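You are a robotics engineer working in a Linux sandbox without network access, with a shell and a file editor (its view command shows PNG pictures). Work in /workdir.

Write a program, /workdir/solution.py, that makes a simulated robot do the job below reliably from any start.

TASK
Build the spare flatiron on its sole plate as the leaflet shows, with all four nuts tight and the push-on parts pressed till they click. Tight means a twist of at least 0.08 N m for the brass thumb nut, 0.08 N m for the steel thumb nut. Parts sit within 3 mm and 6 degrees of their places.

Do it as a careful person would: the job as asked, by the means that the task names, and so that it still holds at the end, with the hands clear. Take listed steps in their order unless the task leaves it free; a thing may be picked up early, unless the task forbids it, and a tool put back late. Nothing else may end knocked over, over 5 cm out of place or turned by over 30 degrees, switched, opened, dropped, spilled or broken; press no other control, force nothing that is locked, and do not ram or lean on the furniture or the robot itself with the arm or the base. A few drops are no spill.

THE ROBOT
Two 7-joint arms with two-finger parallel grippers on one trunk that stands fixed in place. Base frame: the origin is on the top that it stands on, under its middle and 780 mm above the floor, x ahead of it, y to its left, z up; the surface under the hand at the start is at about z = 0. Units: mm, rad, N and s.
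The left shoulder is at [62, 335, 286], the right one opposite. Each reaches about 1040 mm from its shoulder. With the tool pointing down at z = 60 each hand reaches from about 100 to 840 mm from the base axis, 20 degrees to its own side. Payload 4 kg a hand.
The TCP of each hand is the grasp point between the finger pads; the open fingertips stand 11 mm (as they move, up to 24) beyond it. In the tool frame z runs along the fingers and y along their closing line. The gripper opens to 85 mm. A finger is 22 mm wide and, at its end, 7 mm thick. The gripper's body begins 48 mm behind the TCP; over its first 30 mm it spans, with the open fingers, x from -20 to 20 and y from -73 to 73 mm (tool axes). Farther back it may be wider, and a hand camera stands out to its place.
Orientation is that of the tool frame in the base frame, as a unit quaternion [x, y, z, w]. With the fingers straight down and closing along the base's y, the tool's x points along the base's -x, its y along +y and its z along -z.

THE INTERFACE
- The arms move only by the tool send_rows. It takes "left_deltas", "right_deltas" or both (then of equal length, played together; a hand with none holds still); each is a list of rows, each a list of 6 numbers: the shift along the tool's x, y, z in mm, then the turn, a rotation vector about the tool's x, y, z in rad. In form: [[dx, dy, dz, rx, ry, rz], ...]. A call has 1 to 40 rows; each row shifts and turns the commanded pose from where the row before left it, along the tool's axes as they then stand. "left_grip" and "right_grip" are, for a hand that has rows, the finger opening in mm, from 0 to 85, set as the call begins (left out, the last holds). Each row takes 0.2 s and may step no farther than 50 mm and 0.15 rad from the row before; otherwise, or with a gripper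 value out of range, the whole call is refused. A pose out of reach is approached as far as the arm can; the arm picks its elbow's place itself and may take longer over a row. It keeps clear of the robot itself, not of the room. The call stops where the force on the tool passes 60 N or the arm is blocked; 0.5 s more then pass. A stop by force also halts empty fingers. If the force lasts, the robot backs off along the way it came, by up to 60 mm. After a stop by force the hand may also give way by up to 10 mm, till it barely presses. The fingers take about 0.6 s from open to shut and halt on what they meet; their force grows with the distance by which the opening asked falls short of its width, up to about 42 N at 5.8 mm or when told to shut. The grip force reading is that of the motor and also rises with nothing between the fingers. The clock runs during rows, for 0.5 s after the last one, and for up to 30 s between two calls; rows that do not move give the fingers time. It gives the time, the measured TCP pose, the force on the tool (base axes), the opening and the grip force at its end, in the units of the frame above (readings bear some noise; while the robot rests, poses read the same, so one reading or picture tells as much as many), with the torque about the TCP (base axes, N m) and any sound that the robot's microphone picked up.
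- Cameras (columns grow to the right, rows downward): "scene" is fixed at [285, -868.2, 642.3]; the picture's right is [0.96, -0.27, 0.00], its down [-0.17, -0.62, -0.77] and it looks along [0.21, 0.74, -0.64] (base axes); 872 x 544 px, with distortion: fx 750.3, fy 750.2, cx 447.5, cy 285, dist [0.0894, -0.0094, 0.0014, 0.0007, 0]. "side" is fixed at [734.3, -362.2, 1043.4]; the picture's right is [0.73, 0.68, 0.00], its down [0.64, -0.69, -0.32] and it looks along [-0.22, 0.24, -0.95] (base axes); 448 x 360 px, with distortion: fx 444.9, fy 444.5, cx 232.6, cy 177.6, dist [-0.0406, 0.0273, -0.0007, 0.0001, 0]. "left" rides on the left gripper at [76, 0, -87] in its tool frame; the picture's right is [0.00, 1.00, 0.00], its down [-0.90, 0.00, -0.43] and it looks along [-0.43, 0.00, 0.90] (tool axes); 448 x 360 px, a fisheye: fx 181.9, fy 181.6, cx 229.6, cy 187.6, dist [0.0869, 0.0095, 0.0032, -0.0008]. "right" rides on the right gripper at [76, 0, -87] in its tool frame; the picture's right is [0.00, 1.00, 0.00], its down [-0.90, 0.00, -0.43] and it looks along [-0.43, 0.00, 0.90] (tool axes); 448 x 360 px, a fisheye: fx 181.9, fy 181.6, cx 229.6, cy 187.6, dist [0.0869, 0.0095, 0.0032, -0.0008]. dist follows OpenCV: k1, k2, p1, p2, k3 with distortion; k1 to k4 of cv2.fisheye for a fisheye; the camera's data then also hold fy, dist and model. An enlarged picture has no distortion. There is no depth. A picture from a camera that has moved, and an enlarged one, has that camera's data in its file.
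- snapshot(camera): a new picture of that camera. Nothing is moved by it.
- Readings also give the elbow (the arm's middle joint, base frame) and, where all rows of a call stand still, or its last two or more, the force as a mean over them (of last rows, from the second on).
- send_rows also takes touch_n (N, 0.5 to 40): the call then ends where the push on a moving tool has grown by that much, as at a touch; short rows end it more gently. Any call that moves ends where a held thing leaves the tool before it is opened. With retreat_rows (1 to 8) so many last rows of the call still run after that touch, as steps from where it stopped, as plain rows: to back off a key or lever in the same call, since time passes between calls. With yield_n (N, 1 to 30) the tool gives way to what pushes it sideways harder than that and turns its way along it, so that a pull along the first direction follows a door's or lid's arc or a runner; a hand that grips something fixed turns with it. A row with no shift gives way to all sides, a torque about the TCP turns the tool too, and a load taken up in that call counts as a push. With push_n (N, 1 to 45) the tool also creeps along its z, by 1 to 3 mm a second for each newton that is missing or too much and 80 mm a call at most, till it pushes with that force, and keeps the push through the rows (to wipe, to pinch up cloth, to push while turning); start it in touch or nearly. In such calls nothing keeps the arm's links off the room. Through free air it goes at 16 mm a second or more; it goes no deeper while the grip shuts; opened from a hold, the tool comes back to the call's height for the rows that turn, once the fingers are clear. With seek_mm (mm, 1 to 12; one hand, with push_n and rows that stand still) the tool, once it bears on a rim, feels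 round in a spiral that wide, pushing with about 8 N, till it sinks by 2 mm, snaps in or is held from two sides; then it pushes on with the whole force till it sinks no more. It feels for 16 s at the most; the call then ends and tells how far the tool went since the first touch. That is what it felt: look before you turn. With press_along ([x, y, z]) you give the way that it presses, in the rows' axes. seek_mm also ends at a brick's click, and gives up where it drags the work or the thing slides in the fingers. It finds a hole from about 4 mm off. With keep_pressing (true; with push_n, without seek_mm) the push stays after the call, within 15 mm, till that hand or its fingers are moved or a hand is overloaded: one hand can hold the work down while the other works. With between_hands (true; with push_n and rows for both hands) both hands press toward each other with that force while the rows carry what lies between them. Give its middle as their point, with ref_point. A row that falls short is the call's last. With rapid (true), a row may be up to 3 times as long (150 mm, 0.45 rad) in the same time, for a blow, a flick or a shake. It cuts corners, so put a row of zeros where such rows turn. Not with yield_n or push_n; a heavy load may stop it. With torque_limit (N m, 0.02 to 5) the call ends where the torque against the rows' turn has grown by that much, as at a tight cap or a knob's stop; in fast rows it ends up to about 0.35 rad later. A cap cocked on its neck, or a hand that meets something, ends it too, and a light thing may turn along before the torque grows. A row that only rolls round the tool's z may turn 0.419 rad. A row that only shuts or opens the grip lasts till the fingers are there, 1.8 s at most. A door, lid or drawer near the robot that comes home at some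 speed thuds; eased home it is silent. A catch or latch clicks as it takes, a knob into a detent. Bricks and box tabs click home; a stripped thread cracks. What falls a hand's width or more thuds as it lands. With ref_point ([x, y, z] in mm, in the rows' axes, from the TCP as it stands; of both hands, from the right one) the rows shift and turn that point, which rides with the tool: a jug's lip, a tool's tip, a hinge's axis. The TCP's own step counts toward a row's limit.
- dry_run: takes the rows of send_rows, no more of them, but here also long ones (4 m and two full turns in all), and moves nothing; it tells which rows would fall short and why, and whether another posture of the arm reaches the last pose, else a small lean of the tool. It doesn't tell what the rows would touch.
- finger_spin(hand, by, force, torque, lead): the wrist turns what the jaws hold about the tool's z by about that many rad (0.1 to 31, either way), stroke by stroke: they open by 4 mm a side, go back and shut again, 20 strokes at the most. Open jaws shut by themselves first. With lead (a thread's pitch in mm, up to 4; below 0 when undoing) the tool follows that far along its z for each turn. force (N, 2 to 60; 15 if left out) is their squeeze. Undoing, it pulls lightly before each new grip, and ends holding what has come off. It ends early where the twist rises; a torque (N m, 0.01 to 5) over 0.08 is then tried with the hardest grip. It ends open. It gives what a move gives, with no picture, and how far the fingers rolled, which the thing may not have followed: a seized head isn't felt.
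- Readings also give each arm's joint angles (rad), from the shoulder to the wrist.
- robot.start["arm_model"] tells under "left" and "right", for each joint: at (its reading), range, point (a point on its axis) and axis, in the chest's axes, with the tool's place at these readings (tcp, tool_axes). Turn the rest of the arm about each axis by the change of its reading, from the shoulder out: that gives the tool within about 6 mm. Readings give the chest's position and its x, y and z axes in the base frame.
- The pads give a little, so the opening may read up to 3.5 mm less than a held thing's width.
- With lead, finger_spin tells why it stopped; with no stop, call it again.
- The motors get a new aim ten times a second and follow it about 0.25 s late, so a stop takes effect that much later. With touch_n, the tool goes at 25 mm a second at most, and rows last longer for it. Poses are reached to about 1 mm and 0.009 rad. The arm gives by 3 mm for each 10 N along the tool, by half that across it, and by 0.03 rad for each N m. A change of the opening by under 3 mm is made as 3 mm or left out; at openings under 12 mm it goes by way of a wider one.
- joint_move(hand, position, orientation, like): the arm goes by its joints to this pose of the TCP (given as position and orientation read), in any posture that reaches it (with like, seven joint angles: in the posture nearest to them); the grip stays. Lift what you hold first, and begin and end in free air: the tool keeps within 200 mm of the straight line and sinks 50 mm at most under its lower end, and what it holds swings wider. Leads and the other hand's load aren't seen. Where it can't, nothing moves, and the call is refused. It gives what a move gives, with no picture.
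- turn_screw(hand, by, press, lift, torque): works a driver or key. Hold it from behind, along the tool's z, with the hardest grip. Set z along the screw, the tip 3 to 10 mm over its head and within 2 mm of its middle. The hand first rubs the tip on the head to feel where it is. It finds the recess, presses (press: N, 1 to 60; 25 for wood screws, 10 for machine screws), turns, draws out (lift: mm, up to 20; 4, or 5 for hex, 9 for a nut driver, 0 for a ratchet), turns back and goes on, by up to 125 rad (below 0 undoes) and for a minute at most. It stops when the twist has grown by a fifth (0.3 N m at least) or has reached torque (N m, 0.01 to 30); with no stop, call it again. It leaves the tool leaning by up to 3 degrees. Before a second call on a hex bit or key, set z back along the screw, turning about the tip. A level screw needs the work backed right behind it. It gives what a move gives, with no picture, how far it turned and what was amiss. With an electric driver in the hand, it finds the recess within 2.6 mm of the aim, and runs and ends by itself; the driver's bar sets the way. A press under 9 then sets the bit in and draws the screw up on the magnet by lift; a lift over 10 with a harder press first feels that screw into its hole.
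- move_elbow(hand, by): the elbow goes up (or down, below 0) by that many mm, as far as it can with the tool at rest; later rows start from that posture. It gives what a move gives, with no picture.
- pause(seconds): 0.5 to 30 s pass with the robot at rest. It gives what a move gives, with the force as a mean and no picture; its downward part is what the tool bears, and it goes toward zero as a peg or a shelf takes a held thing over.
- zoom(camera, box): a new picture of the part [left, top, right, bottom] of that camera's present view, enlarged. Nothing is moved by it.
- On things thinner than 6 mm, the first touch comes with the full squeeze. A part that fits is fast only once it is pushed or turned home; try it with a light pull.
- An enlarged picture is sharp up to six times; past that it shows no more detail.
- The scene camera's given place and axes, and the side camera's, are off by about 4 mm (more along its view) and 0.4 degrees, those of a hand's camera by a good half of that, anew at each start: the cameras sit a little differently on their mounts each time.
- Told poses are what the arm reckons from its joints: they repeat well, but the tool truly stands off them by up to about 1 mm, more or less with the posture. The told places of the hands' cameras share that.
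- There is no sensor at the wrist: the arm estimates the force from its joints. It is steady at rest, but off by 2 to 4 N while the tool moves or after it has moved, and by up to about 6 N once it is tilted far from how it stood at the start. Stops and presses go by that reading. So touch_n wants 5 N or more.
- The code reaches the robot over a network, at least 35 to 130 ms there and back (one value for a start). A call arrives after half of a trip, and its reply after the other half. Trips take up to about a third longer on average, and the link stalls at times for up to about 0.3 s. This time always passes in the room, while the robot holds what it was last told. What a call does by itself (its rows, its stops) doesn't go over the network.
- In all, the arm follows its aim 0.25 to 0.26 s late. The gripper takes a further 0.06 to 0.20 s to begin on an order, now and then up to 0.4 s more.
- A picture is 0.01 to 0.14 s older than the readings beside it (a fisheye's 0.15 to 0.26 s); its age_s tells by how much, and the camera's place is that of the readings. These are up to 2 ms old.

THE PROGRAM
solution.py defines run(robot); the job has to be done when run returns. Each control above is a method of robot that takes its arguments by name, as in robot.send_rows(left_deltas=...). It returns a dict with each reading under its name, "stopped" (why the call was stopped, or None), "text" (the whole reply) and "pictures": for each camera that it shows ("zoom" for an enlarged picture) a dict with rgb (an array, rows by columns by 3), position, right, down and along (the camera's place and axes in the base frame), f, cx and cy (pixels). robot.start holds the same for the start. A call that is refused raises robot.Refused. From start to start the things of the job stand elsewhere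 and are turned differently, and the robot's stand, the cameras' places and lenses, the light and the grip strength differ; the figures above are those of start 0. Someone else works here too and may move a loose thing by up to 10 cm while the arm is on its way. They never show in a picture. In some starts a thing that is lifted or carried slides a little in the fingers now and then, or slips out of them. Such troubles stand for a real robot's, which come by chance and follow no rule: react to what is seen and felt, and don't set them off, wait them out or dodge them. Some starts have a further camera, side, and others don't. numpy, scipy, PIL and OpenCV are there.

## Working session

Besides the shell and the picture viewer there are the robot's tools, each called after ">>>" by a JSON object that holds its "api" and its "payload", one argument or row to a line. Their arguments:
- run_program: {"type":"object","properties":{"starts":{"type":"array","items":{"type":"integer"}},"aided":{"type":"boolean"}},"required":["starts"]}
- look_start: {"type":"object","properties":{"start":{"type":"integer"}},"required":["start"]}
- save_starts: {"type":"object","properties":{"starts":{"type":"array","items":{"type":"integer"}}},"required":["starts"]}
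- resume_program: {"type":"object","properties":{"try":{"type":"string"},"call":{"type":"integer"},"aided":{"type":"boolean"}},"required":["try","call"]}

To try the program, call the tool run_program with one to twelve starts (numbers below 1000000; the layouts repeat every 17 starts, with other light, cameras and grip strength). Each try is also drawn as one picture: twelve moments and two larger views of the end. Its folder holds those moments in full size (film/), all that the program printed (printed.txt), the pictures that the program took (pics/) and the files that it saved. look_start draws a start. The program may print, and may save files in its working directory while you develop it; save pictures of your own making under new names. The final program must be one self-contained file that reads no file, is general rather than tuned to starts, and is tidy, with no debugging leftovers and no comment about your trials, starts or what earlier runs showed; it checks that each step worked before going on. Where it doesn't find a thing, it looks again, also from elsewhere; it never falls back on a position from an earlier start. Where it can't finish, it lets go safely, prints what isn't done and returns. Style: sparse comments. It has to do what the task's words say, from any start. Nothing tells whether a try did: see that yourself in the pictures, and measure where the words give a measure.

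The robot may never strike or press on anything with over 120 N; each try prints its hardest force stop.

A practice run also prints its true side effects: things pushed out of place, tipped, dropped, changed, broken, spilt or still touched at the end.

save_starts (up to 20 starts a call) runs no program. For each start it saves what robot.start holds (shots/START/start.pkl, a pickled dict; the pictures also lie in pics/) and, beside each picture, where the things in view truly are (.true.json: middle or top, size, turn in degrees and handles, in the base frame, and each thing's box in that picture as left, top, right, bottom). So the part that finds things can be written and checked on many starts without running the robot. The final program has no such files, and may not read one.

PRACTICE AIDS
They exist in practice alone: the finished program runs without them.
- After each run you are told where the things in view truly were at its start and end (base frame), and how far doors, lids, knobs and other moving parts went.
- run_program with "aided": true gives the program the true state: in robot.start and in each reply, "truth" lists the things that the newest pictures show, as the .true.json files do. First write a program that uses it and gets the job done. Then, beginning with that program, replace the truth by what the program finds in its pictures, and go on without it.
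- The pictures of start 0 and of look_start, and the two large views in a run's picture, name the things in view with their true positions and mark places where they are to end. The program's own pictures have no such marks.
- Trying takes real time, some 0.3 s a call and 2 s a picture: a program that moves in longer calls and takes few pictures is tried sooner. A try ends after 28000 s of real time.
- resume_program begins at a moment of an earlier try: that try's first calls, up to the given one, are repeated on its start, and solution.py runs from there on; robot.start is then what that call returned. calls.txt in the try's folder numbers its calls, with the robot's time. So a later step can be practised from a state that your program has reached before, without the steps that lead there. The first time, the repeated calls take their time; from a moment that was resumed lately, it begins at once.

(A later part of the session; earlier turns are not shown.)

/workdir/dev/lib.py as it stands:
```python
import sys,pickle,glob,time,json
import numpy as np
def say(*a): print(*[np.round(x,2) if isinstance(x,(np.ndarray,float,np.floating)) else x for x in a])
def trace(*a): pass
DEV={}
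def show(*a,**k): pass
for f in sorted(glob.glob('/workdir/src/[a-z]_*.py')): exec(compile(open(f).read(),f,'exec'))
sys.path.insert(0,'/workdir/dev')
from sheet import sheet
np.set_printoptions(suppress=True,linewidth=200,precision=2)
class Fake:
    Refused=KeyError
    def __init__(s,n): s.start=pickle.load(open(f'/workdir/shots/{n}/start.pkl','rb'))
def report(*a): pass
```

```bash
cd /workdir; wc -l runs/027_start65/log.txt; head -150 runs/027_start65/log.txt | cut -c1-260
```

```text
365 runs/027_start65/log.txt
[0 0s] board 0.83 [504. -52.   9.] 45.0
[9 6s] calibration right [-2.37 -0.87  1.25] 0.93
[18 13s] calibration left [-0.4  -0.03  2.49] 0.88
[18 13s] ===== element real 19 cpu 4
[104 168s] survey [501.94 -49.51   8.46] 45.03 0.8 0.71 [0.92 0.9  0.94]
[104 168s] review 16  deck:82/t0 pressure_plate:82/t0 heating_element:84/t0 handle:76/t0 cover:71/t0 knob:78/t180 lamp_cap:77/t90 terminal_block:72/t0 thermostat:70/t0 spacer:72/t0 steel_nut:70/t0 brass_nut:67/t0 steel_nut:69/t0 spindle:67/t90 brass_nut:62/t18
[104 168s]    views #0 review
[117 213s] measure heating element [-0.19  0.3  -0.24] [-0.    0.    0.06] [np.float64(0.87)] 0.0
[117 213s]    views #1 pick heating element
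[117 213s] plan True left w 56 tool [-0. -0. -1.] tips 1.0 merit 5.31 lean 0.01 goal [-0.71 -0.71  0.   -0.   -0.   -1.  ]
[122 219s] grip 56.0 39.8 [-2.1  0.1  1.4] [-0.19 -0.32  0.16]
[122 219s] sight [array([-64.,  64., -20.]), array([-64., -64., -20.])] [0.97 0.97] 47.9 18
[130 228s] pins [ 0.19 -0.1  -0.26] [ 0.   -0.    0.07] 0.88 4
[130 228s]    views #2 pins heating element
[134 231s]   held [ 0.08 -0.07  0.08] [ 0.25 -0.17 -0.03] 0.88 56.0
[134 231s]   held [ 0.08 -0.07  0.09] [ 0.25 -0.19 -0.03] 0.88 56.0
[134 231s]    views #3 held heating element
[136 236s] touch [ 0.59 -0.33  6.26] [-0.3  1.3  7.1]
[137 238s] touch [ 0.15 -0.01  6.14] [0.1 0.  0.7]
[137 238s] TROUBLE element the part left the fingers
[151 255s] realign sole plate [0.64, 0.54] 0.33 0.0
[151 255s]    views #4 realign
[160 268s] review 2  heating_element:70/t0 | leads cpu 106
[160 268s]    views #5 review
[171 283s] inspect [ 0.18 -0.65  2.87] [ 2.06  2.19 -0.14] 0.84
[171 283s]    views #6 inspect heating element
[171 283s] TROUBLE element it stands too high
[182 297s] realign sole plate [0.65, 0.55] 0.08 0.0
[182 297s]    views #7 realign
[194 314s] review 2  heating_element:75/t2 | leads cpu 112
[194 314s]    views #8 review
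[204 328s] measure heating element [-0.15 -0.26 -0.12] [ 1.16  1.18 -0.2 ] [np.float64(0.8)] 3.18
[204 328s]    views #9 pick heating element
[204 328s] plan True right w 56 tool [-0.04  0.03 -1.  ] tips 1.0 merit 5.31 lean 0.01 goal [ 0.71  0.71 -0.   -0.   -0.   -1.  ]
[209 334s] grip 56.0 39.8 [-1.4  1.   1.1] [-0.5   0.23 -0.  ]
[209 334s] sight [array([-64.,  64., -45.]), array([-64., -64., -45.])] [1. 1.] 41.95 18
[217 340s] pins [-0.77 -0.51 -0.29] [ 0.   0.  -0.3] 0.32 4
[217 340s]    views #10 pins heating element
[221 347s]   held [-0.15 -0.1  -0.06] [-0.06 -0.13 -0.42] 0.83 56.0
[221 347s]   held [ 0.8   0.19 -1.22] [0.21 4.03 0.26] 0.53 56.0
[221 347s]    views #11 held heating element
[223 350s] touch [-0.06 -0.1  62.09] [-2.5  0.5  0.3]
[224 351s] touch [ 0.04 -0.1  61.99] [-2.2  0.7  0.5]
[225 352s] sight [array([-64.,  64., -45.]), array([-64., -64., -45.])] [1. 1.] 41.96 18
[233 356s] pins [-0.58  0.01  0.68] [0.   0.   0.03] 0.35 4
[233 356s]    views #12 pins heating element
[237 364s]   held [-0.02  0.04 -0.06] [-0.05 -0.23 -0.01] 0.83 56.0
[237 364s]   held [ 0.5   0.12 -0.33] [0.29 3.3  0.54] 0.52 56.0
[237 364s]    views #13 held heating element
[239 366s] touch [ 0.42 -0.36 61.24] [-2.1  0.1  1.1]
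[240 367s] touch [ 0.42 -0.16 61.24] [-1.8 -0.2  0.7]
[241 368s] TROUBLE element it does not go over its pins
[247 379s]   held [ 0.05 -0.   -0.09] [-0.01 -0.23  0.05] 0.92 56.0
[247 379s]   held [ 0.05 -0.   -0.1 ] [-0.01 -0.23  0.05] 0.92 56.0
[247 379s]    views #14 held heating element
[249 382s] put down [0.7  0.21 0.3 ] [-0.4 -0.1 -0.5]
[260 394s] realign sole plate [0.62, 0.52] 1.09 0.0
[260 394s]    views #15 realign
[269 409s] review 2  heating_element:87/t0 | leads cpu 130
[269 409s]    views #16 review
[280 429s] measure heating element [ 0.3  -0.08 -0.13] [ 0.   -0.   -0.07] [np.float64(0.88)] 0.0
[280 429s]    views #17 pick heating element
[280 429s] plan True right w 56 tool [ 0.  0. -1.] tips 1.0 merit 5.31 lean 0.01 goal [-0.71 -0.71  0.   -0.   -0.   -1.  ]
[285 435s] grip 56.0 39.6 [-2.   0.   1.2] [0.1  0.14 0.48]
[285 435s] sight [array([-64.,  64., -20.]), array([-64., -64., -45.])] [0.97 1.  ] 44.63 18
[287 436s]    reply send_rows {'right_deltas': '33 rows'} | stopped in row 5 (right hand): the held thing left the tool; the commanded pose is now the | 
[287 436s] TROUBLE element the part left the fingers
[301 462s] realign sole plate [0.62, 0.52] 0.81 0.0
[301 462s]    views #18 realign
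[313 477s] review 2  heating_element:85/t0 | leads cpu 136
[313 477s]    views #19 review
[324 490s] measure heating element [-0.23 -0.17 -0.34] [-0.    0.   -0.13] [np.float64(0.87)] 0.0
[324 490s]    views #20 pick heating element
[324 490s] plan True right w 56 tool [-0. -0. -1.] tips 1.0 merit 5.31 lean 0.01 goal [ 0.71  0.71 -0.   -0.   -0.   -1.  ]
[329 496s] grip 56.0 40.1 [-1.1  0.7  0.3] [-0.16  0.02  0.21]
[329 496s] sight [array([-64.,  64., -45.]), array([-64., -64., -45.])] [1. 1.] 42.0 18
[337 503s] pins [-0.17  0.43  1.23] [ 0. -0. -0.] 0.36 4
[337 503s]    views #21 pins heating element
[341 510s]   held [ 0.06 -0.06 -0.2 ] [-0.   -0.18 -0.38] 0.83 56.0
[341 510s]   held [ 1.21  0.31 -1.68] [0.26 4.13 0.34] 0.54 56.0
[341 510s]    views #22 held heating element
[343 512s] touch [ 0.27 -0.02 60.47] [-2.6  1.5  0.7]
[344 513s] touch [ 0.48 -0.   60.31] [-2.5  1.2  1. ]
[345 514s] sight [array([-64.,  64., -45.]), array([-64., -64., -45.])] [1. 1.] 42.03 18
[353 519s] pins [-0.29  0.09  0.33] [ 0.   -0.    0.01] 0.39 4
[353 519s]    views #23 pins heating element
[357 526s]   held [-0.04 -0.    0.03] [ 0.   -0.37  0.  ] 0.83 56.0
[357 526s]   held [ 0.77  0.28 -0.85] [0.26 3.62 0.59] 0.52 56.0
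[357 526s]    views #24 held heating element
[359 528s] touch [ 0.07 -0.08 59.88] [-2.8 -0.9 -0.6]
[360 530s] touch [ 0.27  0.28 59.94] [-2.1 -0.8 -0.4]
[361 531s] TROUBLE element it does not go over its pins
[367 542s]   held [ 0.05  0.01 -0.1 ] [ 0.02 -0.35  0.06] 0.91 56.0
[367 542s]   held [ 0.05  0.01 -0.1 ] [ 0.02 -0.36  0.06] 0.91 56.0
[367 542s]    views #25 held heating element
[369 545s] put down [-0.29  0.48  0.48] [-0.9 -0.7  0.1]
[383 560s] realign sole plate [0.66, 0.56] 1.02 0.0
[383 560s]    views #26 realign
[392 574s] review 2  heating_element:87/t0 | leads cpu 152
[392 574s]    views #27 review
[403 595s] measure heating element [ 0.54 -0.52 -0.09] [ 0.   -0.   -0.12] [np.float64(0.89)] 0.0
[403 595s]    views #28 pick heating element
[403 595s] plan True right w 56 tool [ 0.  0. -1.] tips 1.0 merit 5.31 lean 0.01 goal [-0.71 -0.71  0.   -0.   -0.   -1.  ]
[408 601s] grip 56.0 39.8 [-2.5 -0.4  1.1] [ 0.38  0.05 -0.39]
[408 601s] sight [array([-64.,  64., -20.]), array([-64., -64., -45.])] [0.97 1.  ] 44.41 18
[416 610s] pins [0.1  0.74 0.81] [-0.    0.   -0.09] 0.41 4
[416 610s]    views #29 pins heating element
[420 617s]   held [ 0.28 -0.03 -0.09] [ 0.04 -0.07  0.07] 0.87 56.0
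[420 617s]   held [ 0.29 -0.03 -0.11] [ 0.04 -0.06  0.07] 0.87 56.0
[420 617s]    views #30 held heating element
[422 620s] touch [-0.31  0.57 59.28] [-3.   0.2  1.6]
[423 621s] touch [-0.31  0.67 59.18] [-3.5  0.2  1.5]
[424 622s] sight [array([-64.,  64., -20.]), array([-64., -64., -45.])] [0.97 1.  ] 44.45 18
[432 627s] pins [-0.14 -0.12 -0.22] [ 0.   -0.    0.02] 0.41 4
[432 627s]    views #31 pins heating element
[436 634s]   held [ 0.06 -0.   -0.03] [0.02 0.27 0.  ] 0.87 56.0
[436 634s]   held [ 0.07 -0.   -0.04] [0.02 0.28 0.  ] 0.87 56.0
[436 634s]    views #32 held heating element
[438 636s] touch [ 0.29  0.03 59.4 ] [-2.3  0.3 -0.7]
[439 637s] touch [ 0.23  0.05 59.38] [-2.6  0.  -1. ]
[440 638s] TROUBLE element it does not go over its pins
[446 650s]   held [-0.04  0.01  0.05] [0.01 0.06 0.  ] 0.92 56.0
[446 650s]   held [-0.04  0.01  0.06] [0.01 0.06 0.  ] 0.92 56.0
[446 650s]    views #33 held heating element
[448 652s] put down [ 0.04  0.58 -0.16] [-2.4 -0.2 -0.3]
[462 678s] realign sole plate [0.64, 0.54] 0.77 0.0
[462 678s]    views #34 realign
[474 704s] review 2  heating_element:91/t0 | leads cpu 168
[474 704s]    views #35 review
[485 721s] measure heating element [-0.33  0.06  0.35] [ 0.   -0.   -0.02] [np.float64(0.87)] 0.0
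[485 721s]    views #36 pick heating element
[485 721s] plan True right w 56 tool [ 0.  0. -1.] tips 1.0 merit 5.31 lean 0.01 goal [ 0.71  0.7  -0.   -0.   -0.   -1.  ]
[490 727s] grip 56.0 39.0 [-0.9 -0.6  0.6] [-0.31 -0.3   0.11]
[490 727s] sight [array([-64.,  64., -45.]), array([-64., -64., -45.])] [1. 1.] 41.95 18
[498 734s] pins [ 0.34 -0.59 -0.26] [ 0.   -0.    0.08] 0.39 4
[498 734s]    views #37 pins heating element
[502 741s]   held [-0.08 -0.03  0.01] [ 0.12 -0.14 -0.09] 0.84 56.0
[502 741s]   held [ 0.74  0.24 -0.87] [0.29 3.82 0.49] 0.52 56.0
[502 741s]    views #38 held heating element
[504 743s] touch [-0.5   0.35 59.76] [-2.4 -1.4  1.3]
[505 744s] touch [-0.5   0.25 59.66] [-2.  -1.7  0.9]
[506 745s] sight [array([-64.,  64., -45.]), array([-64., -64., -45.])] [1. 1.] 41.94 18
[514 750s] pins [-0.16  0.04 -0.21] [ 0.   -0.   -0.03] 0.37 4
[514 750s]    views #39 pins heating element
[518 758s]   held [-0.02  0.02 -0.  ] [ 0.05 -0.26  0.01] 0.85 56.0
[518 758s]   held [ 0.73  0.28 -0.8 ] [0.27 3.72 0.57] 0.53 56.0
[518 758s]    views #40 held heating element
[520 760s] touch [ 0.18 -0.21 59.83] [-3.  -1.   2.7]
[521 761s] touch [ 0.56  0.   60.14] [-2.8 -0.4  3.1]
[522 762s] TROUBLE element it does not go over its pins
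```

```bash
cd /workdir; export OMP_NUM_THREADS=1 OPENBLAS_NUM_THREADS=1; python3 dev/v.py 027_start65 4 0.85 "[2,3,6,10]"; sed -n 130,145p runs/027_start65/calls.txt | cut -c1-330; sed -n 125,145p runs/027_start65/trace.txt | cut -c1-400
```

```text
14
130 228.3 s zoom
131 229.2 s dry_run
132 231.2 s send_rows
133 231.2 s zoom
134 231.3 s zoom
135 232.4 s send_rows
136 236.5 s send_rows
137 237.6 s send_rows
138 239.2 s send_rows
139 242.1 s send_rows
140 242.3 s dry_run
141 243.3 s send_rows
142 247.4 s joint_move
143 247.5 s dry_run
144 248.8 s send_rows
145 248.9 s zoom
125 225.7 real 691 cpu 100 zoom {'camera': 'left', 'box': [146, 194, 178, 226]} -> None None None None None None {}
126 225.7 real 692 cpu 100 zoom {'camera': 'left', 'box': [125, 62, 163, 99]} -> None None None None None None {}
127 225.7 real 692 cpu 100 dry_run {'left_deltas': '1 rows'} -> None None None None None None {'every row is in reach': ''}
128 228.2 real 696 cpu 100 send_rows {'left_deltas': '9 rows'} -> None [552.0, -41.1, 127.1] [-0.4, 0.2, -1.0] 56.0 [0.625, 0.883, -0.044, 1.07, 0.037, 1.19, 1.688] [326.8, 144.0, 553.0] {}
129 228.2 real 697 cpu 100 zoom {'camera': 'left', 'box': [282, 193, 314, 225]} -> None None None None None None {}
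130 228.2 real 697 cpu 100 zoom {'camera': 'left', 'box': [297, 62, 334, 99]} -> None None None None None None {}
131 228.2 real 704 cpu 101 dry_run {'left_deltas': '1 rows'} -> None None None None None None {'every row is in reach': ''}
132 231.2 real 708 cpu 101 send_rows {'left_deltas': '7 rows'} -> None [461.3, -41.1, 102.6] [0.4, 0.6, -0.6] 56.0 [0.724, 0.757, -0.037, 1.421, 0.031, 0.963, 1.587] [280.1, 142.9, 592.0] {}
133 231.2 real 708 cpu 101 zoom {'camera': 'left', 'box': [189, 243, 271, 325]} -> None None None None None None {}
134 231.2 real 709 cpu 101 zoom {'camera': 'left', 'box': [164, 119, 295, 250]} -> None None None None None None {}
135 232.4 real 712 cpu 101 send_rows {'left_deltas': '2 rows'} -> None [461.1, -41.0, 98.7] [0.0, 0.5, -0.1] 56.0 [0.724, 0.763, -0.037, 1.424, 0.031, 0.955, 1.587] [280.8, 142.0, 590.3] {}
136 236.5 real 723 cpu 101 send_rows {'left_deltas': '17 rows', 'touch_n': 6} -> stopped in row 17 (left hand): the force on the tool changed by as much as was asked; the commanded pose now lies on the row's line, as far along as the tool got [461.8, -41.1, 42.2] [-0.3, 1.3, 7.1] 42.3 [0.717, 0.846, -0.045, 1.473, 0.045, 0.817, 1.578] [301.0, 127.1, 564.9] {}
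137 237.6 real 727 cpu 101 send_rows {'left_deltas': '3 rows', 'touch_n': 10} -> stopped in row 3 (left hand): the force on the tool changed by as much as was asked; the commanded pose now lies on the row's line, as far along as the tool got [461.5, -40.9, 42.1] [0.1, 0.0, 0.7] 42.3 [0.716, 0.85, -0.049, 1.463, 0.047, 0.833, 1.576] [302.0, 127.0, 564.1] {}
138 239.2 real 734 cpu 101 send_rows {'left_deltas': '5 rows'} -> None [461.2, -41.3, 42.2] [1.2, 0.7, -1.2] 42.3 [0.717, 0.852, -0.047, 1.459, 0.047, 0.838, 1.573] [301.9, 126.1, 562.8] {}
139 242.1 real 742 cpu 101 send_rows {'left_deltas': '6 rows', 'touch_n': 20} -> None [461.0, -41.2, 102.2] [-0.3, 0.7, -4.5] 42.3 [0.707, 0.766, -0.065, 1.408, 0.051, 0.981, 1.573] [285.0, 145.1, 588.7] {}
140 242.1 real 743 cpu 101 dry_run {'left_deltas': '2 rows'} -> None None None None None None {'every row is in reach': ''}
141 243.3 real 746 cpu 101 send_rows {'left_deltas': '2 rows', 'left_grip': 85.0} -> None [461.6, -41.5, 166.8] [0.2, 0.0, -0.2] 85.0 [0.698, 0.689, -0.079, 1.326, 0.052, 1.138, 1.574] [268.0, 162.1, 610.8] {}
142 247.4 real 749 cpu 101 joint_move {'hand': 'left', 'position': [401.36834474047373, -2.003998527329049, 257.5496951962669], 'orientation': [-0.696306813274037, 0.6963068132740371, -0.12311304475219216, 0.12311304475219213], 'like': [0.95406987426422, 0.30193209585134256, 9.451119548995613e-17, 1.7285065090592426, 0.3553326627952259, 0.9342533448985056, 0.42921892053283056]} -> None [401.6, -1.
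143 247.4 real 750 cpu 101 dry_run {'left_deltas': '1 rows'} -> None None None None None None {'every row is in reach': ''}
144 248.8 real 751 cpu 101 send_rows {'left_deltas': '4 rows', 'left_grip': 85.0} -> None [401.5, -2.2, 257.5] [-0.9, -1.8, 0.2] 85.0 [0.96, 0.304, 0.009, 1.726, 0.354, 0.935, 0.431] [136.9, 230.1, 687.1] {}
145 248.8 real 751 cpu 101 zoom {'camera': 'left', 'box': [150, 58, 310, 218]} -> None None None None None None {}
```

View /workdir/pics/s.png

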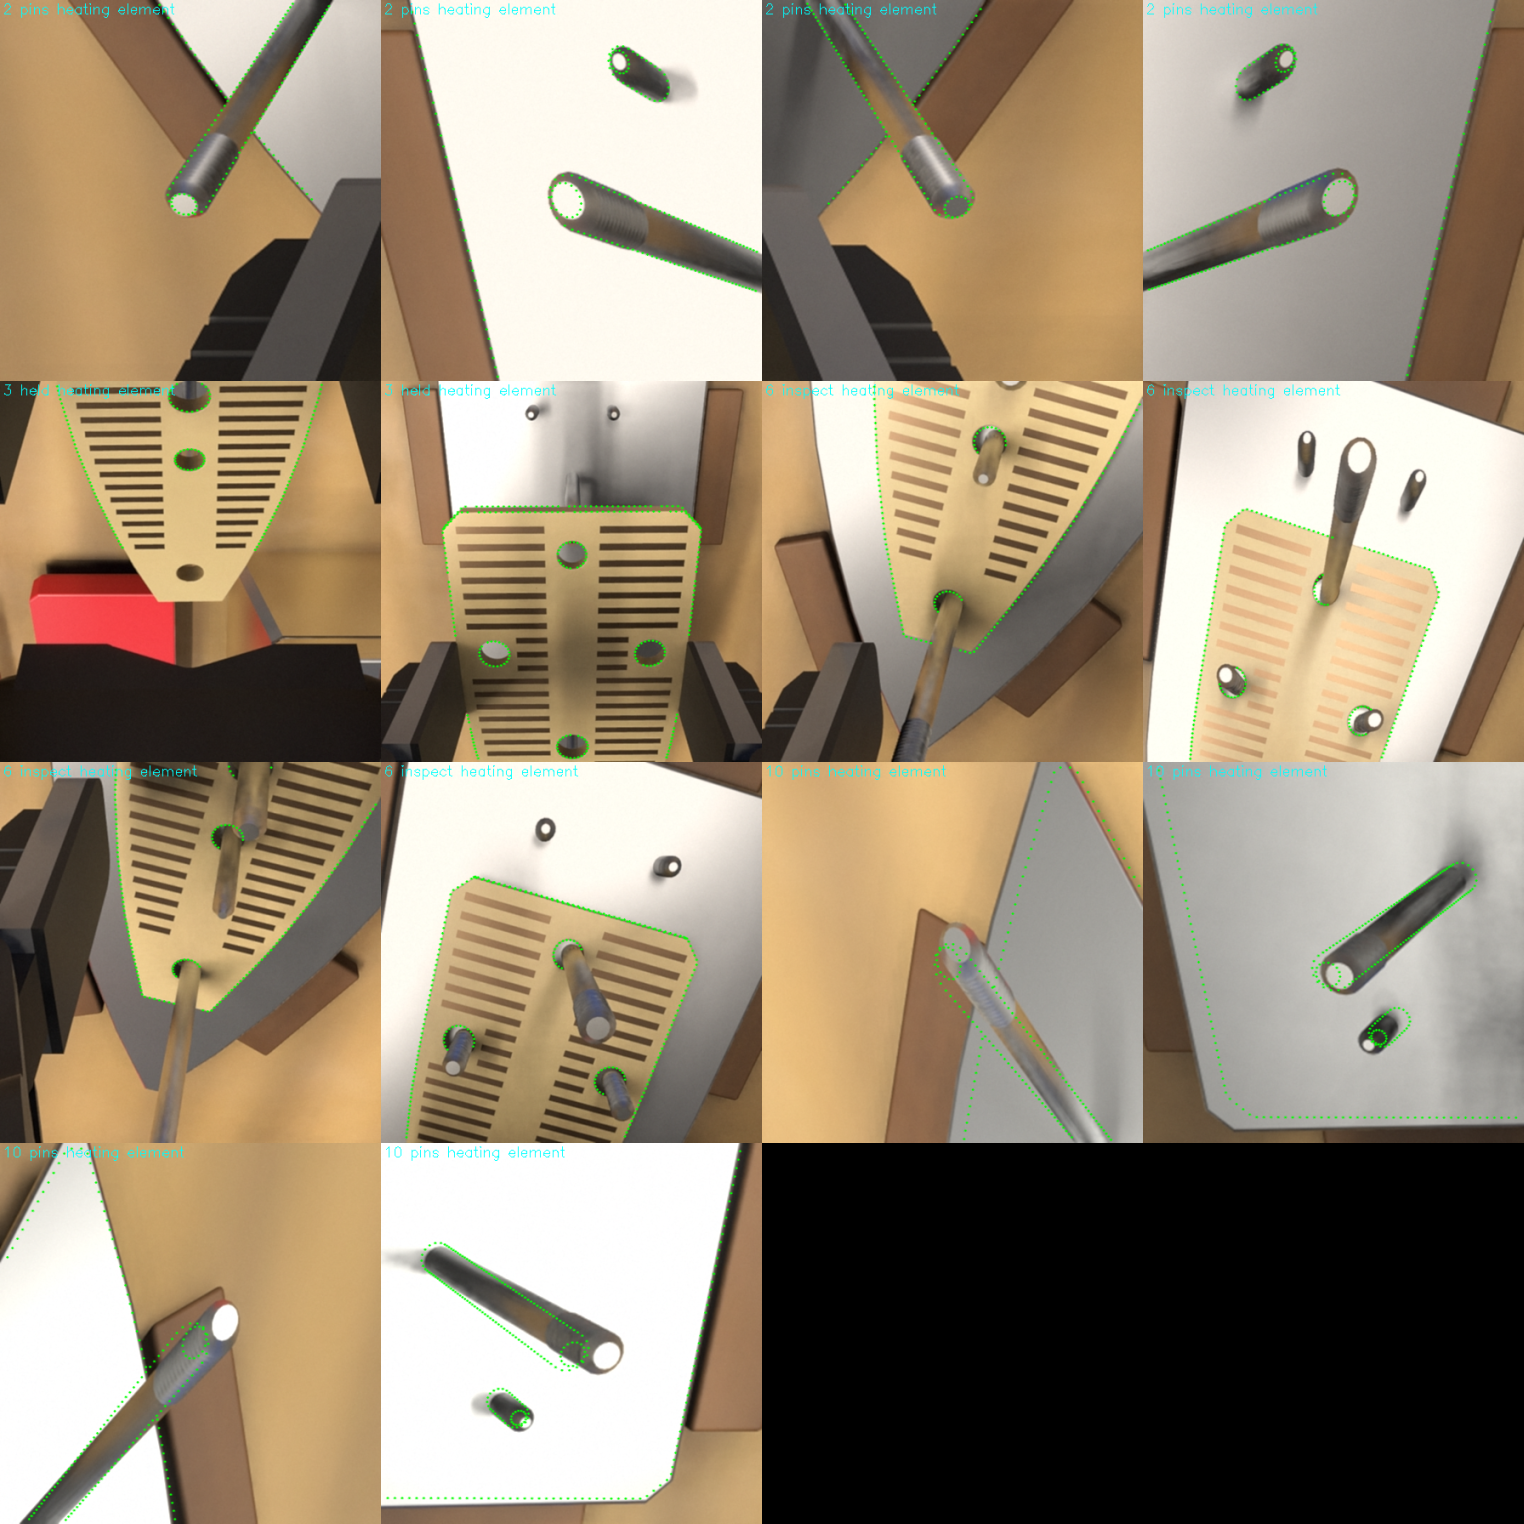

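```bash
cd /workdir; cat src/h_job.py
```

```text
class Builder(Scout):
    def __init__(self, rig):
        super().__init__(rig)
        self.built, self.silent, self.clicks, self.threaded, self.tried = {}, [], 0, False, []

    def seat_of(self, step):
        return (self.built[step.host] if step.host else self.sole).pose @ step.seat

    @property
    def clicked(self):
        return self.rig.clicks > self.clicks

    def observe(self, arm, kind, T):
        if kind.large:
            spots = [((x, 0, kind.size[2] * (0.5 if kind is HANDLE else 1)), 46 if kind is HANDLE else 40) for x in (48, -52)]
        else:
            spots = [(kind.middle, kind.radius + 9)]
        return [view for point, radius in spots for view in self.look(arm, carry(T, point), radius)]

    def views_from(self, arm, hover, body, opening):
        """Pictures of the body from beside the hover pose and from it."""
        aside = self.vantage(arm, hover, [(-55, 0, -10), (0, 50, -10), (0, -50, -10), (0, 0, -60)], opening)
        self.take_over(arm)
        views = []
        for T in [*aside[:1], hover]:
            self.travel(arm, T, grip=opening, still=3)
            views += self.observe(arm, body.kind, body.pose)
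        return views

    # Planning

    def plan_seat(self, step, body):
        kind = body.kind
        straight = kind.turns or kind.fit == 'screw' or body.tilt < 0.7

        def wanted(hold, way):
            fits = angle(way, -Z) < 0.01 if straight else 0.6 < angle(way, -Z) < 1.6
            return Z if fits and hold is kind.holds[0] else None

        def goals(grasp):
            spins = [0, np.pi][:kind.turns] or HEADINGS
            return np.array([self.seat_of(step) @ pose(turn(Z, a)) @ grasp.spin for a in spins]), 0

        grasps = [g for g in self.world.grasps(body, wanted, 9) if g.tips[:, 2].min() > GAP - 0.05]
        return self.world.choose(grasps, goals, self.active, step.rise + 12)

    def spots(self, body):
        """Free places on the board, well within reach."""
        world = self.world
        hx, hy = BOARD_HALF - 45 - 0.4 * body.kind.radius
        places = carry(world.board.pose, [(x, y, 0) for x in np.arange(-hx, hx, 20) for y in np.arange(-hy, hy, 20)])
        free = np.min([b.shape.distance(carry(inv(b.pose), places + [0, 0, 4])) for b in world.bodies + self.leads if b is not body], 0)
        away = np.linalg.norm(places - self.sole.pose[:3, 3], axis=1)
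        chosen = []
        for k in np.argsort(away / 12 - np.minimum(free - body.kind.radius, 45)):
            if len(chosen) < 4 and all(np.linalg.norm(places[k] - c) > 70 for c in chosen):
                chosen.append(places[k])
        return chosen

    def spare_goals(self, body, R):
        """For a grasp, the free places at which it can put the part down turned to R, and their bonus."""
        kind, world = body.kind, self.world
        places = np.array([resting(kind, turn(Z, a) @ R, p) for p in self.spots(body) for a in HEADINGS[::2]])
        free = world.clearance(places, kind.balls, bodies=[b for b in world.bodies if b is not body], cap=20)
        bonus = np.where(free > 12, -0.2 * (np.arange(len(places)) // 12), -99)
        if abs(R[2, 2]) < 0.5:
            ways = unit(-places[:, :3, 2] - Z)
            lines = unit(np.cross(ways, Z))
            hands = np.array([pose(np.c_[np.cross(y, z), y, z], T[:3, 3]) for y, z, T in zip(lines, ways, places)])
            bonus += 5 * np.max([world.postures(arm, hands @ pose(turn(Z, a)))[1]
                                 for arm in self.rig.arms for a in (0, np.pi)], 0) - 5

        def goals(grasp):
            here = places @ pose(swing(leaning(kind, R, (grasp.spin @ grasp.inner)[:3, 2]), R[2])) @ grasp.spin
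            lowest = carry(here[0], kind.shape.corners)[:, 2].min()
            drop = max(0, lowest + GAP - carry(here[0], grasp.tips)[:, 2].min())
            return np.array([lifted(T, world.floors[1] - lowest + drop) for T in here]), bonus - 0.3 * drop - 99 * (drop > 4)

        return goals

    def plan_move(self, body, R):
        """A grasp and a free place to put the part down, turned to R."""
        def wanted(hold, way):
            spin = turn(Z, heading(way) * (body.kind.turns == 0))
            up = spin @ leaning(body.kind, R, way @ spin)
            if body.kind.turns == 0:
                fits = abs(angle(way, -Z) - angle(up, Z)) < 1.0 and (hold.line is None or abs(R[2, 2]) < 0.5)
            else:
                fits = abs(hold.line @ R[2]) < 0.1 and angle(way, -up) < 1.0
            return up if fits else None

        grasps = self.world.grasps(body, wanted, 0.5 * (R[2, 2] > 0.9))
        return self.world.choose(grasps, self.spare_goals(body, R), self.active, 30)

    def plan(self, step, body):
        """The next grasp, and whether it takes the part to its seat; if not, nearer to upright or to a handier place."""
        grasp = self.plan_seat(step, body)
        if grasp:
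            return grasp, True
        now, poor = at_rest(body.kind, body.pose[:3, :3])[2, 2], None
        for R in sorted(rests(body.kind), key=lambda R: -R[2, 2]):
            grasp = self.plan_move(body, R) if R[2, 2] > now - 0.1 else None
            if grasp and grasp.merit > 2.3 and not (poor and body.handled and R[2, 2] < now + 0.1):
                return grasp, False
            poor = poor or grasp
        return poor, False

    # Picking and putting down

    def hover(self, grasp):
        depth = (carry(inv(grasp.inner), grasp.body.shape.corners)[:, 2]).min()
        return backed(grasp.pose, np.clip(tip(grasp.hold.width) - depth + 14, 30, 65))

    def measure(self, grasp, first):
        """Brings the hand over the part and fits its pose anew; at first, the handle's both ways round."""
        body, screens = grasp.body, self.screens(grasp.body)
        views = self.views_from(grasp.arm, self.hover(grasp), body, grasp.opening)
        guesses = [Body(body.kind, body.pose @ pose(turn(Z, a))) for a in [0, np.pi][:1 + (first and body.kind is HANDLE)]]
        fits = [judged(body.kind, refined(guess, views, screens, self.world.floors, 6), views, screens) for guess in guesses]
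        found = max(fits, key=lambda b: b.evidence)
        say('measure', body.kind.name, found.middle - body.middle, np.degrees(rotvec(found.pose[:3, :3] @ body.pose[:3, :3].T)), [round(b.score, 2) for b in fits], np.degrees(found.tilt))  #dev
        show('pick ' + body.kind.name, views, [(body, found.pose)], screens)  #dev
        if found.score < POSSIBLE:
            raise Trouble('the part is not where it was')
        body.pose = found.pose

    def pick(self, grasp):
        arm, body, hold = grasp.arm, grasp.body, grasp.hold
        self.travel(arm, self.hover(grasp), grip=grasp.opening, still=1)
        self.go(arm, backed(grasp.pose, 25), step=20)
        for force in (8, 12):
            arm.move(grasp.pose, step=5, touch_n=force)
            if apart(arm.pose, grasp.pose)[0] < 2:
                arm.grip(0)
                break
        say('grip', arm.width, arm.reading('finger_force'), arm.reading('contact_force'), (inv(grasp.pose) @ arm.pose)[:3, 3])  #dev
        if not -5.5 < arm.width - hold.width < 3.5:
            arm.grip(grasp.opening)
            arm.move(self.hover(grasp), step=15)
            raise Trouble('the fingers did not close on the part')
        held = inv(arm.pose) @ body.pose
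        line = held[:3, :3] @ hold.line if hold.line is not None else unit(Y - held[:3, 2] * held[1, 2])
        R = swing(line * np.sign(line[1]), Y) @ held[:3, :3]
        grasp.inner = inv(pose(R, carry(held, hold.middle) * [1, 0, 1] - R @ hold.middle))
        self.held = grasp

    def check_hold(self):
        """Fits the part's pose in the hand; tells whether it still sits as it was taken."""
        grasp = self.held
        arm, body, was, pivot = grasp.arm, grasp.body, inv(grasp.inner), grasp.hold.middle
        views = self.observe(arm, body.kind, arm.pose @ was)
        for view in views:
            view.camera, view.screens = arm.mount, [(view.screens[0][0], np.eye(4), 0.6)]
        fits = [fit(body.shape, was, views, reaches + (2, 1.5, 1, 0.7, 0.5, 0.5), spread, pivot=pivot)
                for reaches, spread in (((), [0.6, 0.3, 0.4, 0.006, 0.02, 0.006]), ((7, 5, 4, 3), [2, 0.3, 2, 0.006, 0.15, 0.006]))]
        scores = [support(body.shape, T, views) for T in fits]
        slid = scores[1] > scores[0] + 0.12
        T = fits[int(slid)]
        for F, s in zip(fits, scores): say('  held', carry(F, pivot) - carry(was, pivot), np.degrees(rotvec(F[:3, :3] @ was[:3, :3].T)), s, arm.width)  #dev
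        show('held ' + body.kind.name, views, [(body, T)])  #dev
        if max(scores) > 0.3:
            grasp.inner = inv(T)
        distance, twist = apart(T @ shift(*pivot), was @ shift(*pivot))
        return max(scores) > 0.3 and distance < 2 and twist < 0.09

    def let_go(self):
        grasp, self.held = self.held, None
        grasp.body.pose = grasp.arm.pose @ inv(grasp.inner)
        grasp.arm.move(grip=grasp.opening, still=2)
        self.go(grasp.arm, self.hover(grasp), step=15)

    def put_down(self):
        grasp = self.held
        arm, body = grasp.arm, grasp.body
        self.travel(arm, lifted(grasp.goal, 20) @ grasp.inner, still=3)
        self.check_hold()
        target = lifted(grasp.goal, -4) @ grasp.inner
        self.go(arm, lifted(target, 18), step=10)
        for force in (6, 9):
            arm.move(target, step=3, touch_n=force)
            if arm.pose[2, 3] < target[2, 3] + 7:
                break
        say('put down', (arm.pose @ inv(grasp.inner) - grasp.goal)[:3, 3], arm.reading('contact_force'))  #dev
        self.let_go()
        place = np.r_[body.middle[:2], self.world.floor(body.middle)]
        body.pose = resting(body.kind, at_rest(body.kind, body.pose[:3, :3]), place)
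        body.sure, body.handled = False, True

    def set_aside(self):
        """Puts the held part down at a free place, upright if that can be done."""
        grasp, options = self.held, [(-20, self.held.body.pose)]
        for R in rests(grasp.body.kind):
            merit, goal = self.world.best_goal(grasp.arm, grasp, self.spare_goals(grasp.body, R), 30)
            options.append((merit + 5 * R[2, 2], goal))
        grasp.goal = max(options, key=lambda o: o[0])[1]
        self.put_down()

    def drag(self, body):
        """Draws a part that cannot be grasped toward free room, with the shut fingertips on its top."""
        world, ways = self.world, np.c_[np.cos(HEADINGS), np.sin(HEADINGS), 0 * HEADINGS]
        places, corners = body.middle + 15 * ways, carry(body.pose, body.shape.corners)
        walls = [b for b in world.bodies if b is not body] + [world.board] * int(world.floor(body.middle) < world.floors[1])
        room = np.min([b.shape.distance(carry(inv(b.pose), places)) for b in walls], 0)
        room -= 99 * (carry(inv(world.board.pose), places)[:, 1] < -BOARD_HALF[1] - 18)
        top, options = corners[corners[:, 2] > corners[:, 2].max() - 0.5].mean(0), []
        for k, flip, lean in product(np.argsort(-room)[:7], (0, np.pi), (0, 0.25, -0.25, 0.5, -0.5)):
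            R = turn(ways[k], lean) @ downward(HEADINGS[k] + flip)
            edge = R @ [0, -PAD_THICK * np.sign(R[2, 1].round(3)), tip(0)]
            stroke = np.array([pose(R, top - edge + d * ways[k]) for d in (-6, 9, 24)])
            if world.clearance(stroke, gripper_balls(0, 0), [body]).min() > 1.5:
                eases = [(world.postures(arm, stroke)[1].min(), arm) for arm in self.rig.arms]
                options += [(room[k] + 2 * ease - 2 * abs(lean), arm, stroke) for ease, arm in eases if ease > 0]
        merit, arm, (start, _, end) = max(options, key=lambda o: o[0], default=(-1, None, [None] * 3))
        if merit < 0:
            raise Trouble('there is no way to grasp it')
        self.take_over(arm)
        self.travel(arm, lifted(start, 40), grip=0, still=3)
        self.go(arm, lifted(start, 8), step=10, still=2)
        arm.move(lifted(start, -3), step=1.5, touch_n=5)
        end = lifted(end, arm.pose[2, 3] - start[2, 3] - 0.7)
        say('drag', (arm.pose - start)[:3, 3], (end - start)[:3, 3], arm.reading('contact_force'))  #dev
        arm.move(end, step=2.5, still=2, loaded=True)
        self.go(arm, lifted(end, 30), step=8)
        body.pose, body.sure, body.handled = moved(body.pose, (end - start)[:3, 3] * [0.5, 0.5, 0]), False, True

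    def realign(self):
        """Looks whether the iron still stands where it did; if not, all is looked over anew."""
        top = [self.sole, *(b for b in self.built.values() if b.kind in (ELEMENT, PLATE, COVER, DECK))][-1]
        views, fits = self.stereo(top.middle, 140, 230), []
        for k, T in enumerate((top.pose, slid(top, views))):
            screens = [(b.shape, T @ inv(top.pose) @ b.pose, 0.3) for b in self.iron if b is not top]
            T = fit(top.shape, T, views, (4, 3, 2, 1.5, 1, 1), [3, 3, 0.3, 1e-4, 1e-4, 0.03], screens=screens)
            fits.append((support(top.shape, T, views, screens) - 0.1 * k, T))
        score, T = max(fits, key=lambda f: f[0])
        distance, twist = apart(T, top.pose)
        say('realign', top.kind.name, [round(f[0], 2) for f in fits], distance, twist)  #dev
        show('realign', views, [(top, T)])  #dev
        if score > 0.3 and distance + 100 * twist > 3:
            self.displace(self.iron, T @ inv(top.pose))
        if score < 0.3 or distance + 100 * twist > 6:
            self.survey()

    def recover(self, body):
        """Gets the hand empty and clear, and looks afresh at the iron and round where the part was last."""
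        arm = self.active or self.rig.arms[0]
        arm.move(grip=None if self.held else arm.width + 8, still=5)
        if self.held and not self.holding():
            body.pose, self.held = arm.pose @ inv(self.held.inner), None
            body.pose[2, 3] -= body.middle[2] - self.world.floors[1] - 15
        arm.move(lifted(arm.aim, np.clip(260 - arm.aim[2, 3], 0, 60)), step=10, touch_n=20)
        if self.held:
            self.set_aside()
        self.realign()
        if body and body not in self.iron:
            self.forget([body])
            self.look_round(body.middle, body.kind, [body])

    # Seating

    def sight_pins(self, pins, hover, screens):
        """Two poses near the hover from which the pins show past the fingers and the held part."""
        grasp = self.held
        arm, body, width = grasp.arm, grasp.body, grasp.hold.width
        out = 28 + 0.65 * (body.kind.size[1] if body.kind.large else width)
        offsets = [(x, y, z) for x in (0, -out) for y in (0, out, -out) for z in (0, -20, -45)]
        places = self.vantage(arm, hover, offsets, width)
        if not len(places):
            raise Trouble('there is no room to look at its pins')
        marks = (pins[:, None] + np.vstack([ring(circle(6, 6), z) for z in (5, 0, -3)])).reshape(-1, 3)
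        seen = []
        for T in places:
            lens = View(arm.lens, T @ arm.mount, [(finger_screen(round(width)), T, 1.5), (body.shape, T @ inv(grasp.inner), 1.5)])
< truncated lines 275-277 >
..., axis=1) / 150
        pairs = merit + merit[:, None] + 4 * np.minimum(np.arccos(np.clip(unit(rays) @ unit(rays).T, -1, 1)), 0.55)
        pair = list(np.unravel_index(pairs.argmax(), pairs.shape))
        say('sight', [(inv(hover) @ T)[:3, 3].round() for T in places[pair]], np.array(seen)[pair], np.degrees(angle(*rays[pair])), len(places))  #dev
        return sorted(places[pair], key=lambda T: apart(T, arm.aim)[0])

    def aim_at_pins(self, step, spin):
        """Looks at the pins from two sides and fits the pose of the part that bears them."""
        grasp = self.held
        arm, body = grasp.arm, grasp.body
        host = self.built[step.host] if step.host else self.sole
        hover = lifted(self.seat_of(step) @ spin, step.rise + 12) @ grasp.inner
        pins, screens, views = carry(host.pose, step.pins - [0, 0, 4]), self.screens(host, body), []
        spots = [(pin, 16) for pin in pins]
        if 0 < np.linalg.norm(pins[0] - pins[-1]) < 40:
            spots = [(pins.mean(0), 26)]
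        for T in self.sight_pins(pins, hover, screens):
            self.travel(arm, T, still=3)
            for view in [view for spot in spots for view in self.look(arm, *spot)]:
                view.screens.append((body.shape, view.tool @ inv(grasp.inner), 1.0))
                views.append(view)
        pivot = step.pins.mean(0)
        score, T = refit(host, views, screens, pivot, 0.01 if len(step.pins) > 1 else 1e-4)
        say('pins', carry(T, pivot) - carry(host.pose, pivot), np.degrees(rotvec(T[:3, :3] @ host.pose[:3, :3].T)), score, len(views))  #dev
        show('pins ' + body.kind.name, views, [(host, T)], screens)  #dev
        if score < 0.3:
            raise Trouble('its pins are not where they were')
        R, root = swing(T[:3, 2], host.pose[:3, 2]) @ T[:3, :3], pivot + [7, 0, -7]
        self.displace(self.iron, pose(R, carry(T, root) - R @ root) @ inv(host.pose))

    def seat(self, step):
        """Lowers the held part over its pins and lets go once it is on them."""
        grasp = self.held
        arm, kind = grasp.arm, step.kind
        spin = pose((inv(self.seat_of(step)) @ grasp.goal)[:3, :3])
        for last in (False, True):
            self.aim_at_pins(step, spin)
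            home = self.seat_of(step) @ spin
            self.travel(arm, lifted(home, step.rise + 8) @ grasp.inner, still=3)
            if not self.check_hold():
                raise Trouble('the part slid in the fingers')
            self.go(arm, lifted(home, step.rise + 3) @ grasp.inner, step=4)
            deep = 2.0 if kind.fit == 'loose' else step.rise + (1 if kind is FUSE else -2.5)
            for force in (6, 10):
                arm.move(lifted(home, -4) @ grasp.inner, step=4, touch_n=force)
                height = (arm.pose @ inv(grasp.inner) - home)[2, 3]
                say('touch', (arm.pose @ inv(grasp.inner) - home)[:3, 3], arm.reading('contact_force'))  #dev
                if height < deep:
                    break
            if not self.clicked and not self.holding():
                raise Trouble('the part left the fingers')
            if kind.fit == 'push' and height < deep and not self.clicked:
                arm.press((8, 16, 24))
            if self.clicked or height < deep or last and height < (step.rise - 0.5 if kind.fit == 'push' else min(step.rise - 3, 8)):
                self.iron.append(grasp.body)
                return self.let_go()
            self.go(arm, lifted(home, step.rise + 12) @ grasp.inner, step=6)
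        raise Trouble('it does not go over its pins')

    def is_on(self, step, body, highest):
        """Whether the part is on its pins, the right way round, and at most so far above its seat."""
        T = inv(self.seat_of(step)) @ body.pose
        yaw = wrap(body.kind.turns * heading(T[:3, 0])) / max(body.kind.turns, 1)
        lean = angle(T[:3, 2], Z) - 1.5 * body.kind.droop
        return np.hypot(*T[:2, 3]) < 4.5 and -3 < T[2, 3] < highest and max(lean, abs(yaw)) < 0.1

    def over(self, body, width, lift, yaws=HEADINGS):
        """The handiest arm and downward pose with the fingertips so far over the part's top, or as near as is free."""
        top = carry(body.pose, (0, 0, 64 if body.kind is HANDLE else body.kind.size[2])) + (tip(width) + lift) * Z
        raises = np.repeat([0, 15, 30, 45, 60] if lift > 0 else [0], len(yaws))
        poses = np.array([pose(downward(a), top + h * Z) for a, h in zip(np.resize(yaws, len(raises)), raises)])
        free = self.world.clearance(poses, gripper_balls(width, width), [] if lift > 0 else [body], 8) / 2 - raises / 20
        options = []
        for arm in self.rig.arms:
            merit = 2 * self.world.postures(arm, poses)[1] + free - [0.4 * apart(arm.aim, T)[1] for T in poses]
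            options.append((merit.max() + (arm is self.active), arm, poses[merit.argmax()]))
        return max(options, key=lambda o: o[0])[1:]

    def inspect(self, step, body, arm, hover, opening):
        """Fits the pose of a part that should be on its pins; gives its height over its seat."""
        views, screens = self.views_from(arm, hover, body, opening), self.screens(body)
        seat, was = self.seat_of(step), body.pose
        if body.kind.turns != 1:
            spin = heading((inv(seat) @ body.pose)[:3, 0])
            seat = seat @ pose(turn(Z, np.pi * round(spin / np.pi) if body.kind.turns else spin))
        lean = 1e-3 if body.kind.fit == 'screw' else 0.02 + body.kind.droop / 3
        hanging = pose(seat[:3, :3] @ turn(Y, body.kind.droop), body.pose[:3, 3])
        fits = [fit(body.shape, T, views, (3, 2.5, 2, 1.5, 1, 0.7, 0.5, 0.5), [1.5, 1.5, 3, lean, lean, 0.02], screens=screens)
                for T in (seat, lifted(seat, 2.5), lifted(seat, 5), hanging)]
        score, body.pose = max(((support(body.shape, T, views, screens), T) for T in fits), key=lambda f: f[0])
        say('inspect', (body.pose - seat)[:3, 3], np.degrees(rotvec(body.pose[:3, :3] @ seat[:3, :3].T)), score)  #dev
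        show('inspect ' + body.kind.name, views, [(body, body.pose)], screens)  #dev
        seen = score > 0.3 and self.is_on(step, body, step.rise)
        if not seen and not self.clicked:
            body.pose = was
            if not self.threaded:
                self.iron.remove(body)
            raise Trouble('it is not on its pins')
        body.pose = pose(seat[:3, :3], (body.pose if seen else seat)[:3, 3])
        return (body.pose - seat)[2, 3]

    def press_home(self, body, pinch):
        """Presses on the part's top with the shut fingertips, or on its shoulder with its pin pinched between them."""
        arm, T = self.over(body, 0, 0)
        self.take_over(arm)
        self.travel(arm, lifted(T, 45), grip=9 * pinch, still=3)
        self.go(arm, lifted(T, 8), step=10, still=2)
        arm.move(lifted(T, -8 - 7 * pinch), step=3, touch_n=6)
        if pinch:
            arm.move(grip=0, still=3)
        say('top', (arm.pose - T)[:3, 3], pinch, arm.width)  #dev
        if not self.clicked:
            arm.press((12, 22, 32, 40, 47, 53))
        if pinch:
            arm.move(grip=16, still=4)
        self.go(arm, lifted(T, 25), step=10)

    def fasten(self, step, body):
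        """Checks that a part that is not a nut sits down, pressing it till it clicks where it has to."""
        for presses in range(4):
            height = self.inspect(step, body, *self.over(body, 50, 20), 50)
            if step.kind.fit == 'loose' or self.clicked or presses == 3:
                break
            self.press_home(body, step.kind is SPINDLE and presses != 1)
        if height > 2.5 and not self.clicked:
            self.iron.remove(body)
            raise Trouble('it stands too high')

    def straighten(self, body):
        """Stands the spindle upright between the jaws if it has tipped over with the thermostat, which is loose on its pins."""
        foot = -6 * Z
        for _ in range(4):
            views = self.views_from(*self.over(body, 50, 20), body, 50)
            score, T = swayed(body, views, self.screens(body), foot)
            say('sway', score, np.degrees(angle(T[:3, 2], Z)), np.degrees(heading(T[:3, 2])), carry(T, foot) - carry(body.pose, foot))  #dev
            show('sway', views, [(body, T)], self.screens(body))  #dev
            if score < 0.5 or angle(T[:3, 2], Z) < 0.04:
                return
            body.pose[:2, 3] = carry(T, foot)[:2]
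            yaws = [heading(T[:3, 2]) + side * np.pi / 2 + off for side in (1, -1) for off in (0, 0.2, -0.2)]
            arm, grasp = self.over(body, 32, -17, yaws)
            self.take_over(arm)
            self.travel(arm, lifted(grasp, 40), grip=32, still=3)
            self.go(arm, grasp, step=5, touch_n=10)
            arm.grip(0)
            arm.press((8,))
            arm.move(grip=32, still=3)
            self.go(arm, lifted(grasp, 40), step=10)

    # Tightening

    def plan_strokes(self, body, hub, balls):
        """The arm, the first heading and the length of the longest strokes that meet nothing."""
        yaws = np.arange(63) * 2 * np.pi / 63
        poses = np.array([pose(downward(-a), hub) for a in yaws])
        free = np.min([self.world.clearance(p, balls, [body]) for p in (shift(0, 0, h) @ poses for h in (1, 12))], 0) > 2
        options = []
        for arm in self.rig.arms:
            q, room = (v[:, 0] for v in arm.solve(poses, [0.0])[:2])
            good = np.tile(free & (room > 0.45), 2)
            for k in range(len(yaws)):
                n = min(np.argmin(np.r_[good[k:], False]) - 1, 28)
                merit = n + 12 * (arm is self.rig.arms[0]) - abs(q[(k + n // 2) % len(yaws), 6])
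                if n > 5:
                    options.append((merit, arm, -yaws[k], n * yaws[1]))
        if not options:
            raise Trouble('there is no room to turn the nut')
        return max(options, key=lambda o: o[0])[1:]

    def tighten(self, step, body):
        """Runs the nut down to its seat and on till the fingers slip round it, at last under the hardest grip."""
        width, seat = step.kind.holds[0].width, self.seat_of(step)
        opening, level = width + 8, seat[2, 3] + 2 + tip(width)
        arm, yaw, stroke = self.plan_strokes(body, np.r_[body.pose[:2, 3], level], gripper_balls(opening, width))
        say('strokes', arm.side, np.degrees(yaw), stroke)  #dev
        hover = pose(downward(yaw), np.r_[body.pose[:2, 3], level + step.kind.size[2] + 14])
        height = self.inspect(step, body, arm, hover, opening)
        for _ in range(5):
            start, last = pose(downward(yaw), np.r_[body.pose[:2, 3], level]), self.threaded and height < 1.8
            self.go(arm, start, step=6)
            due = 2 * np.pi * (max(height, 0 if self.threaded else 5) / THREAD + (1.2 if last else 0.4))
            while due > 0:
                turned = arm.roll(start, min(stroke, max(due, 1)), 0.3, width - 3)
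                arm.roll(start @ pose(turn(Z, turned)), -turned, 0.3, opening)
                self.mind_elbow(arm)
                due -= max(turned, 0.3)
                nut_truth(self, arm, body, last)  #dev
            if last:
                arm.roll(start, min(stroke, 0.9), 0.06, 0)
                arm.move(grip=opening, still=4)
                nut_truth(self, arm, body, last)  #dev
            self.go(arm, lifted(arm.aim, hover[2, 3] - level), step=15)
            height = self.inspect(step, body, arm, hover, opening)
            self.threaded = self.threaded or height < 3.5
            say('nut', height, last)  #dev
            if last and height < 1.8:
                return
        raise Hopeless('a nut does not come tight')

    # The job

    def advance(self, step, body):
        """Takes the part one move nearer to its seat."""
        self.forget([b for b in self.loose if b is not body and self.sole.shape.distance(
            carry(inv(self.sole.pose), [b.middle]) * [1, 1, 0])[0] < 1])
        if self.is_on(step, body, 2.5 if step.kind.fit == 'loose' else step.rise - 1):
            return self.iron.append(body)
        for again in (False, True):
            grasp, direct = self.plan(step, body)
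            if grasp is None:
                return self.drag(body)
            self.tried = [(grasp.arm, grasp.pose, 3)]
            distance, twist = apart(grasp.arm.aim, self.hover(grasp))
            if not again or distance > 25 or twist > 0.4:
                self.measure(grasp, not again)
        say('plan', direct, grasp.arm.side, 'w', grasp.hold.width, 'tool', grasp.pose[:3, 2], 'tips', grasp.tips[:, 2].min(), 'merit', grasp.merit, 'lean', np.degrees(angle(grasp.goal[:3, 2], Z)), 'goal', (grasp.goal @ grasp.inner)[:3, [0, 2]].T.ravel())  #dev
        self.pick(grasp)
        if direct:
            self.seat(step)
        else:
            self.put_down()

    def build(self, name):
        step, body, trouble, near = LEAFLET[name], None, None, self.sole.middle
        self.threaded, self.misses, self.world.shunned = False, [], []
        self.clicks = self.rig.clicks + (step.host in self.silent)  # A host that has not clicked yet is pressed along.
        for _ in range(14):
            try:
                if trouble:
                    self.recover(body)
                    trouble = None
                if body not in self.iron:
                    if step.kind is COVER:
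                        self.straighten(self.built['spindle'])
                    near, body = body.middle if body else near, None
                    body = self.find(step.kind, self.seat_of(step)[:3, 3], near)
                    self.advance(step, body)
                if body in self.iron:
                    (self.tighten if step.kind.fit == 'screw' else self.fasten)(step, body)
                    body.pose[2, 3] = self.seat_of(step)[2, 3]
                    self.built[name] = body
                    if step.kind.fit == 'push':
                        self.silent = [n for n in self.silent if n != step.host] if self.clicked else self.silent + [name]
                    return
            except (Trouble, self.rig.robot.Refused) as error:
                trouble, self.world.shunned, self.tried = str(error), self.world.shunned + self.tried, []
                self.misses += [body.middle] if body else []
                say('TROUBLE', name, trouble[:150])  #dev
        raise Hopeless(trouble or 'it cannot be brought upright')

    def withdraw(self):
        """Puts down whatever is held and takes both hands clear."""
        if self.holding():
            try:
                self.set_aside()
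            except Trouble:
                self.active.move(lifted(self.active.aim, -200), step=5, touch_n=8)
                self.active.grip(self.active.width + 15)
        self.held = None
        for arm in sorted(self.rig.arms, key=lambda arm: arm is not self.active):
            try:
                self.park(arm)
            except Trouble:
                arm.move(lifted(arm.aim, 100), step=10, touch_n=20)
```

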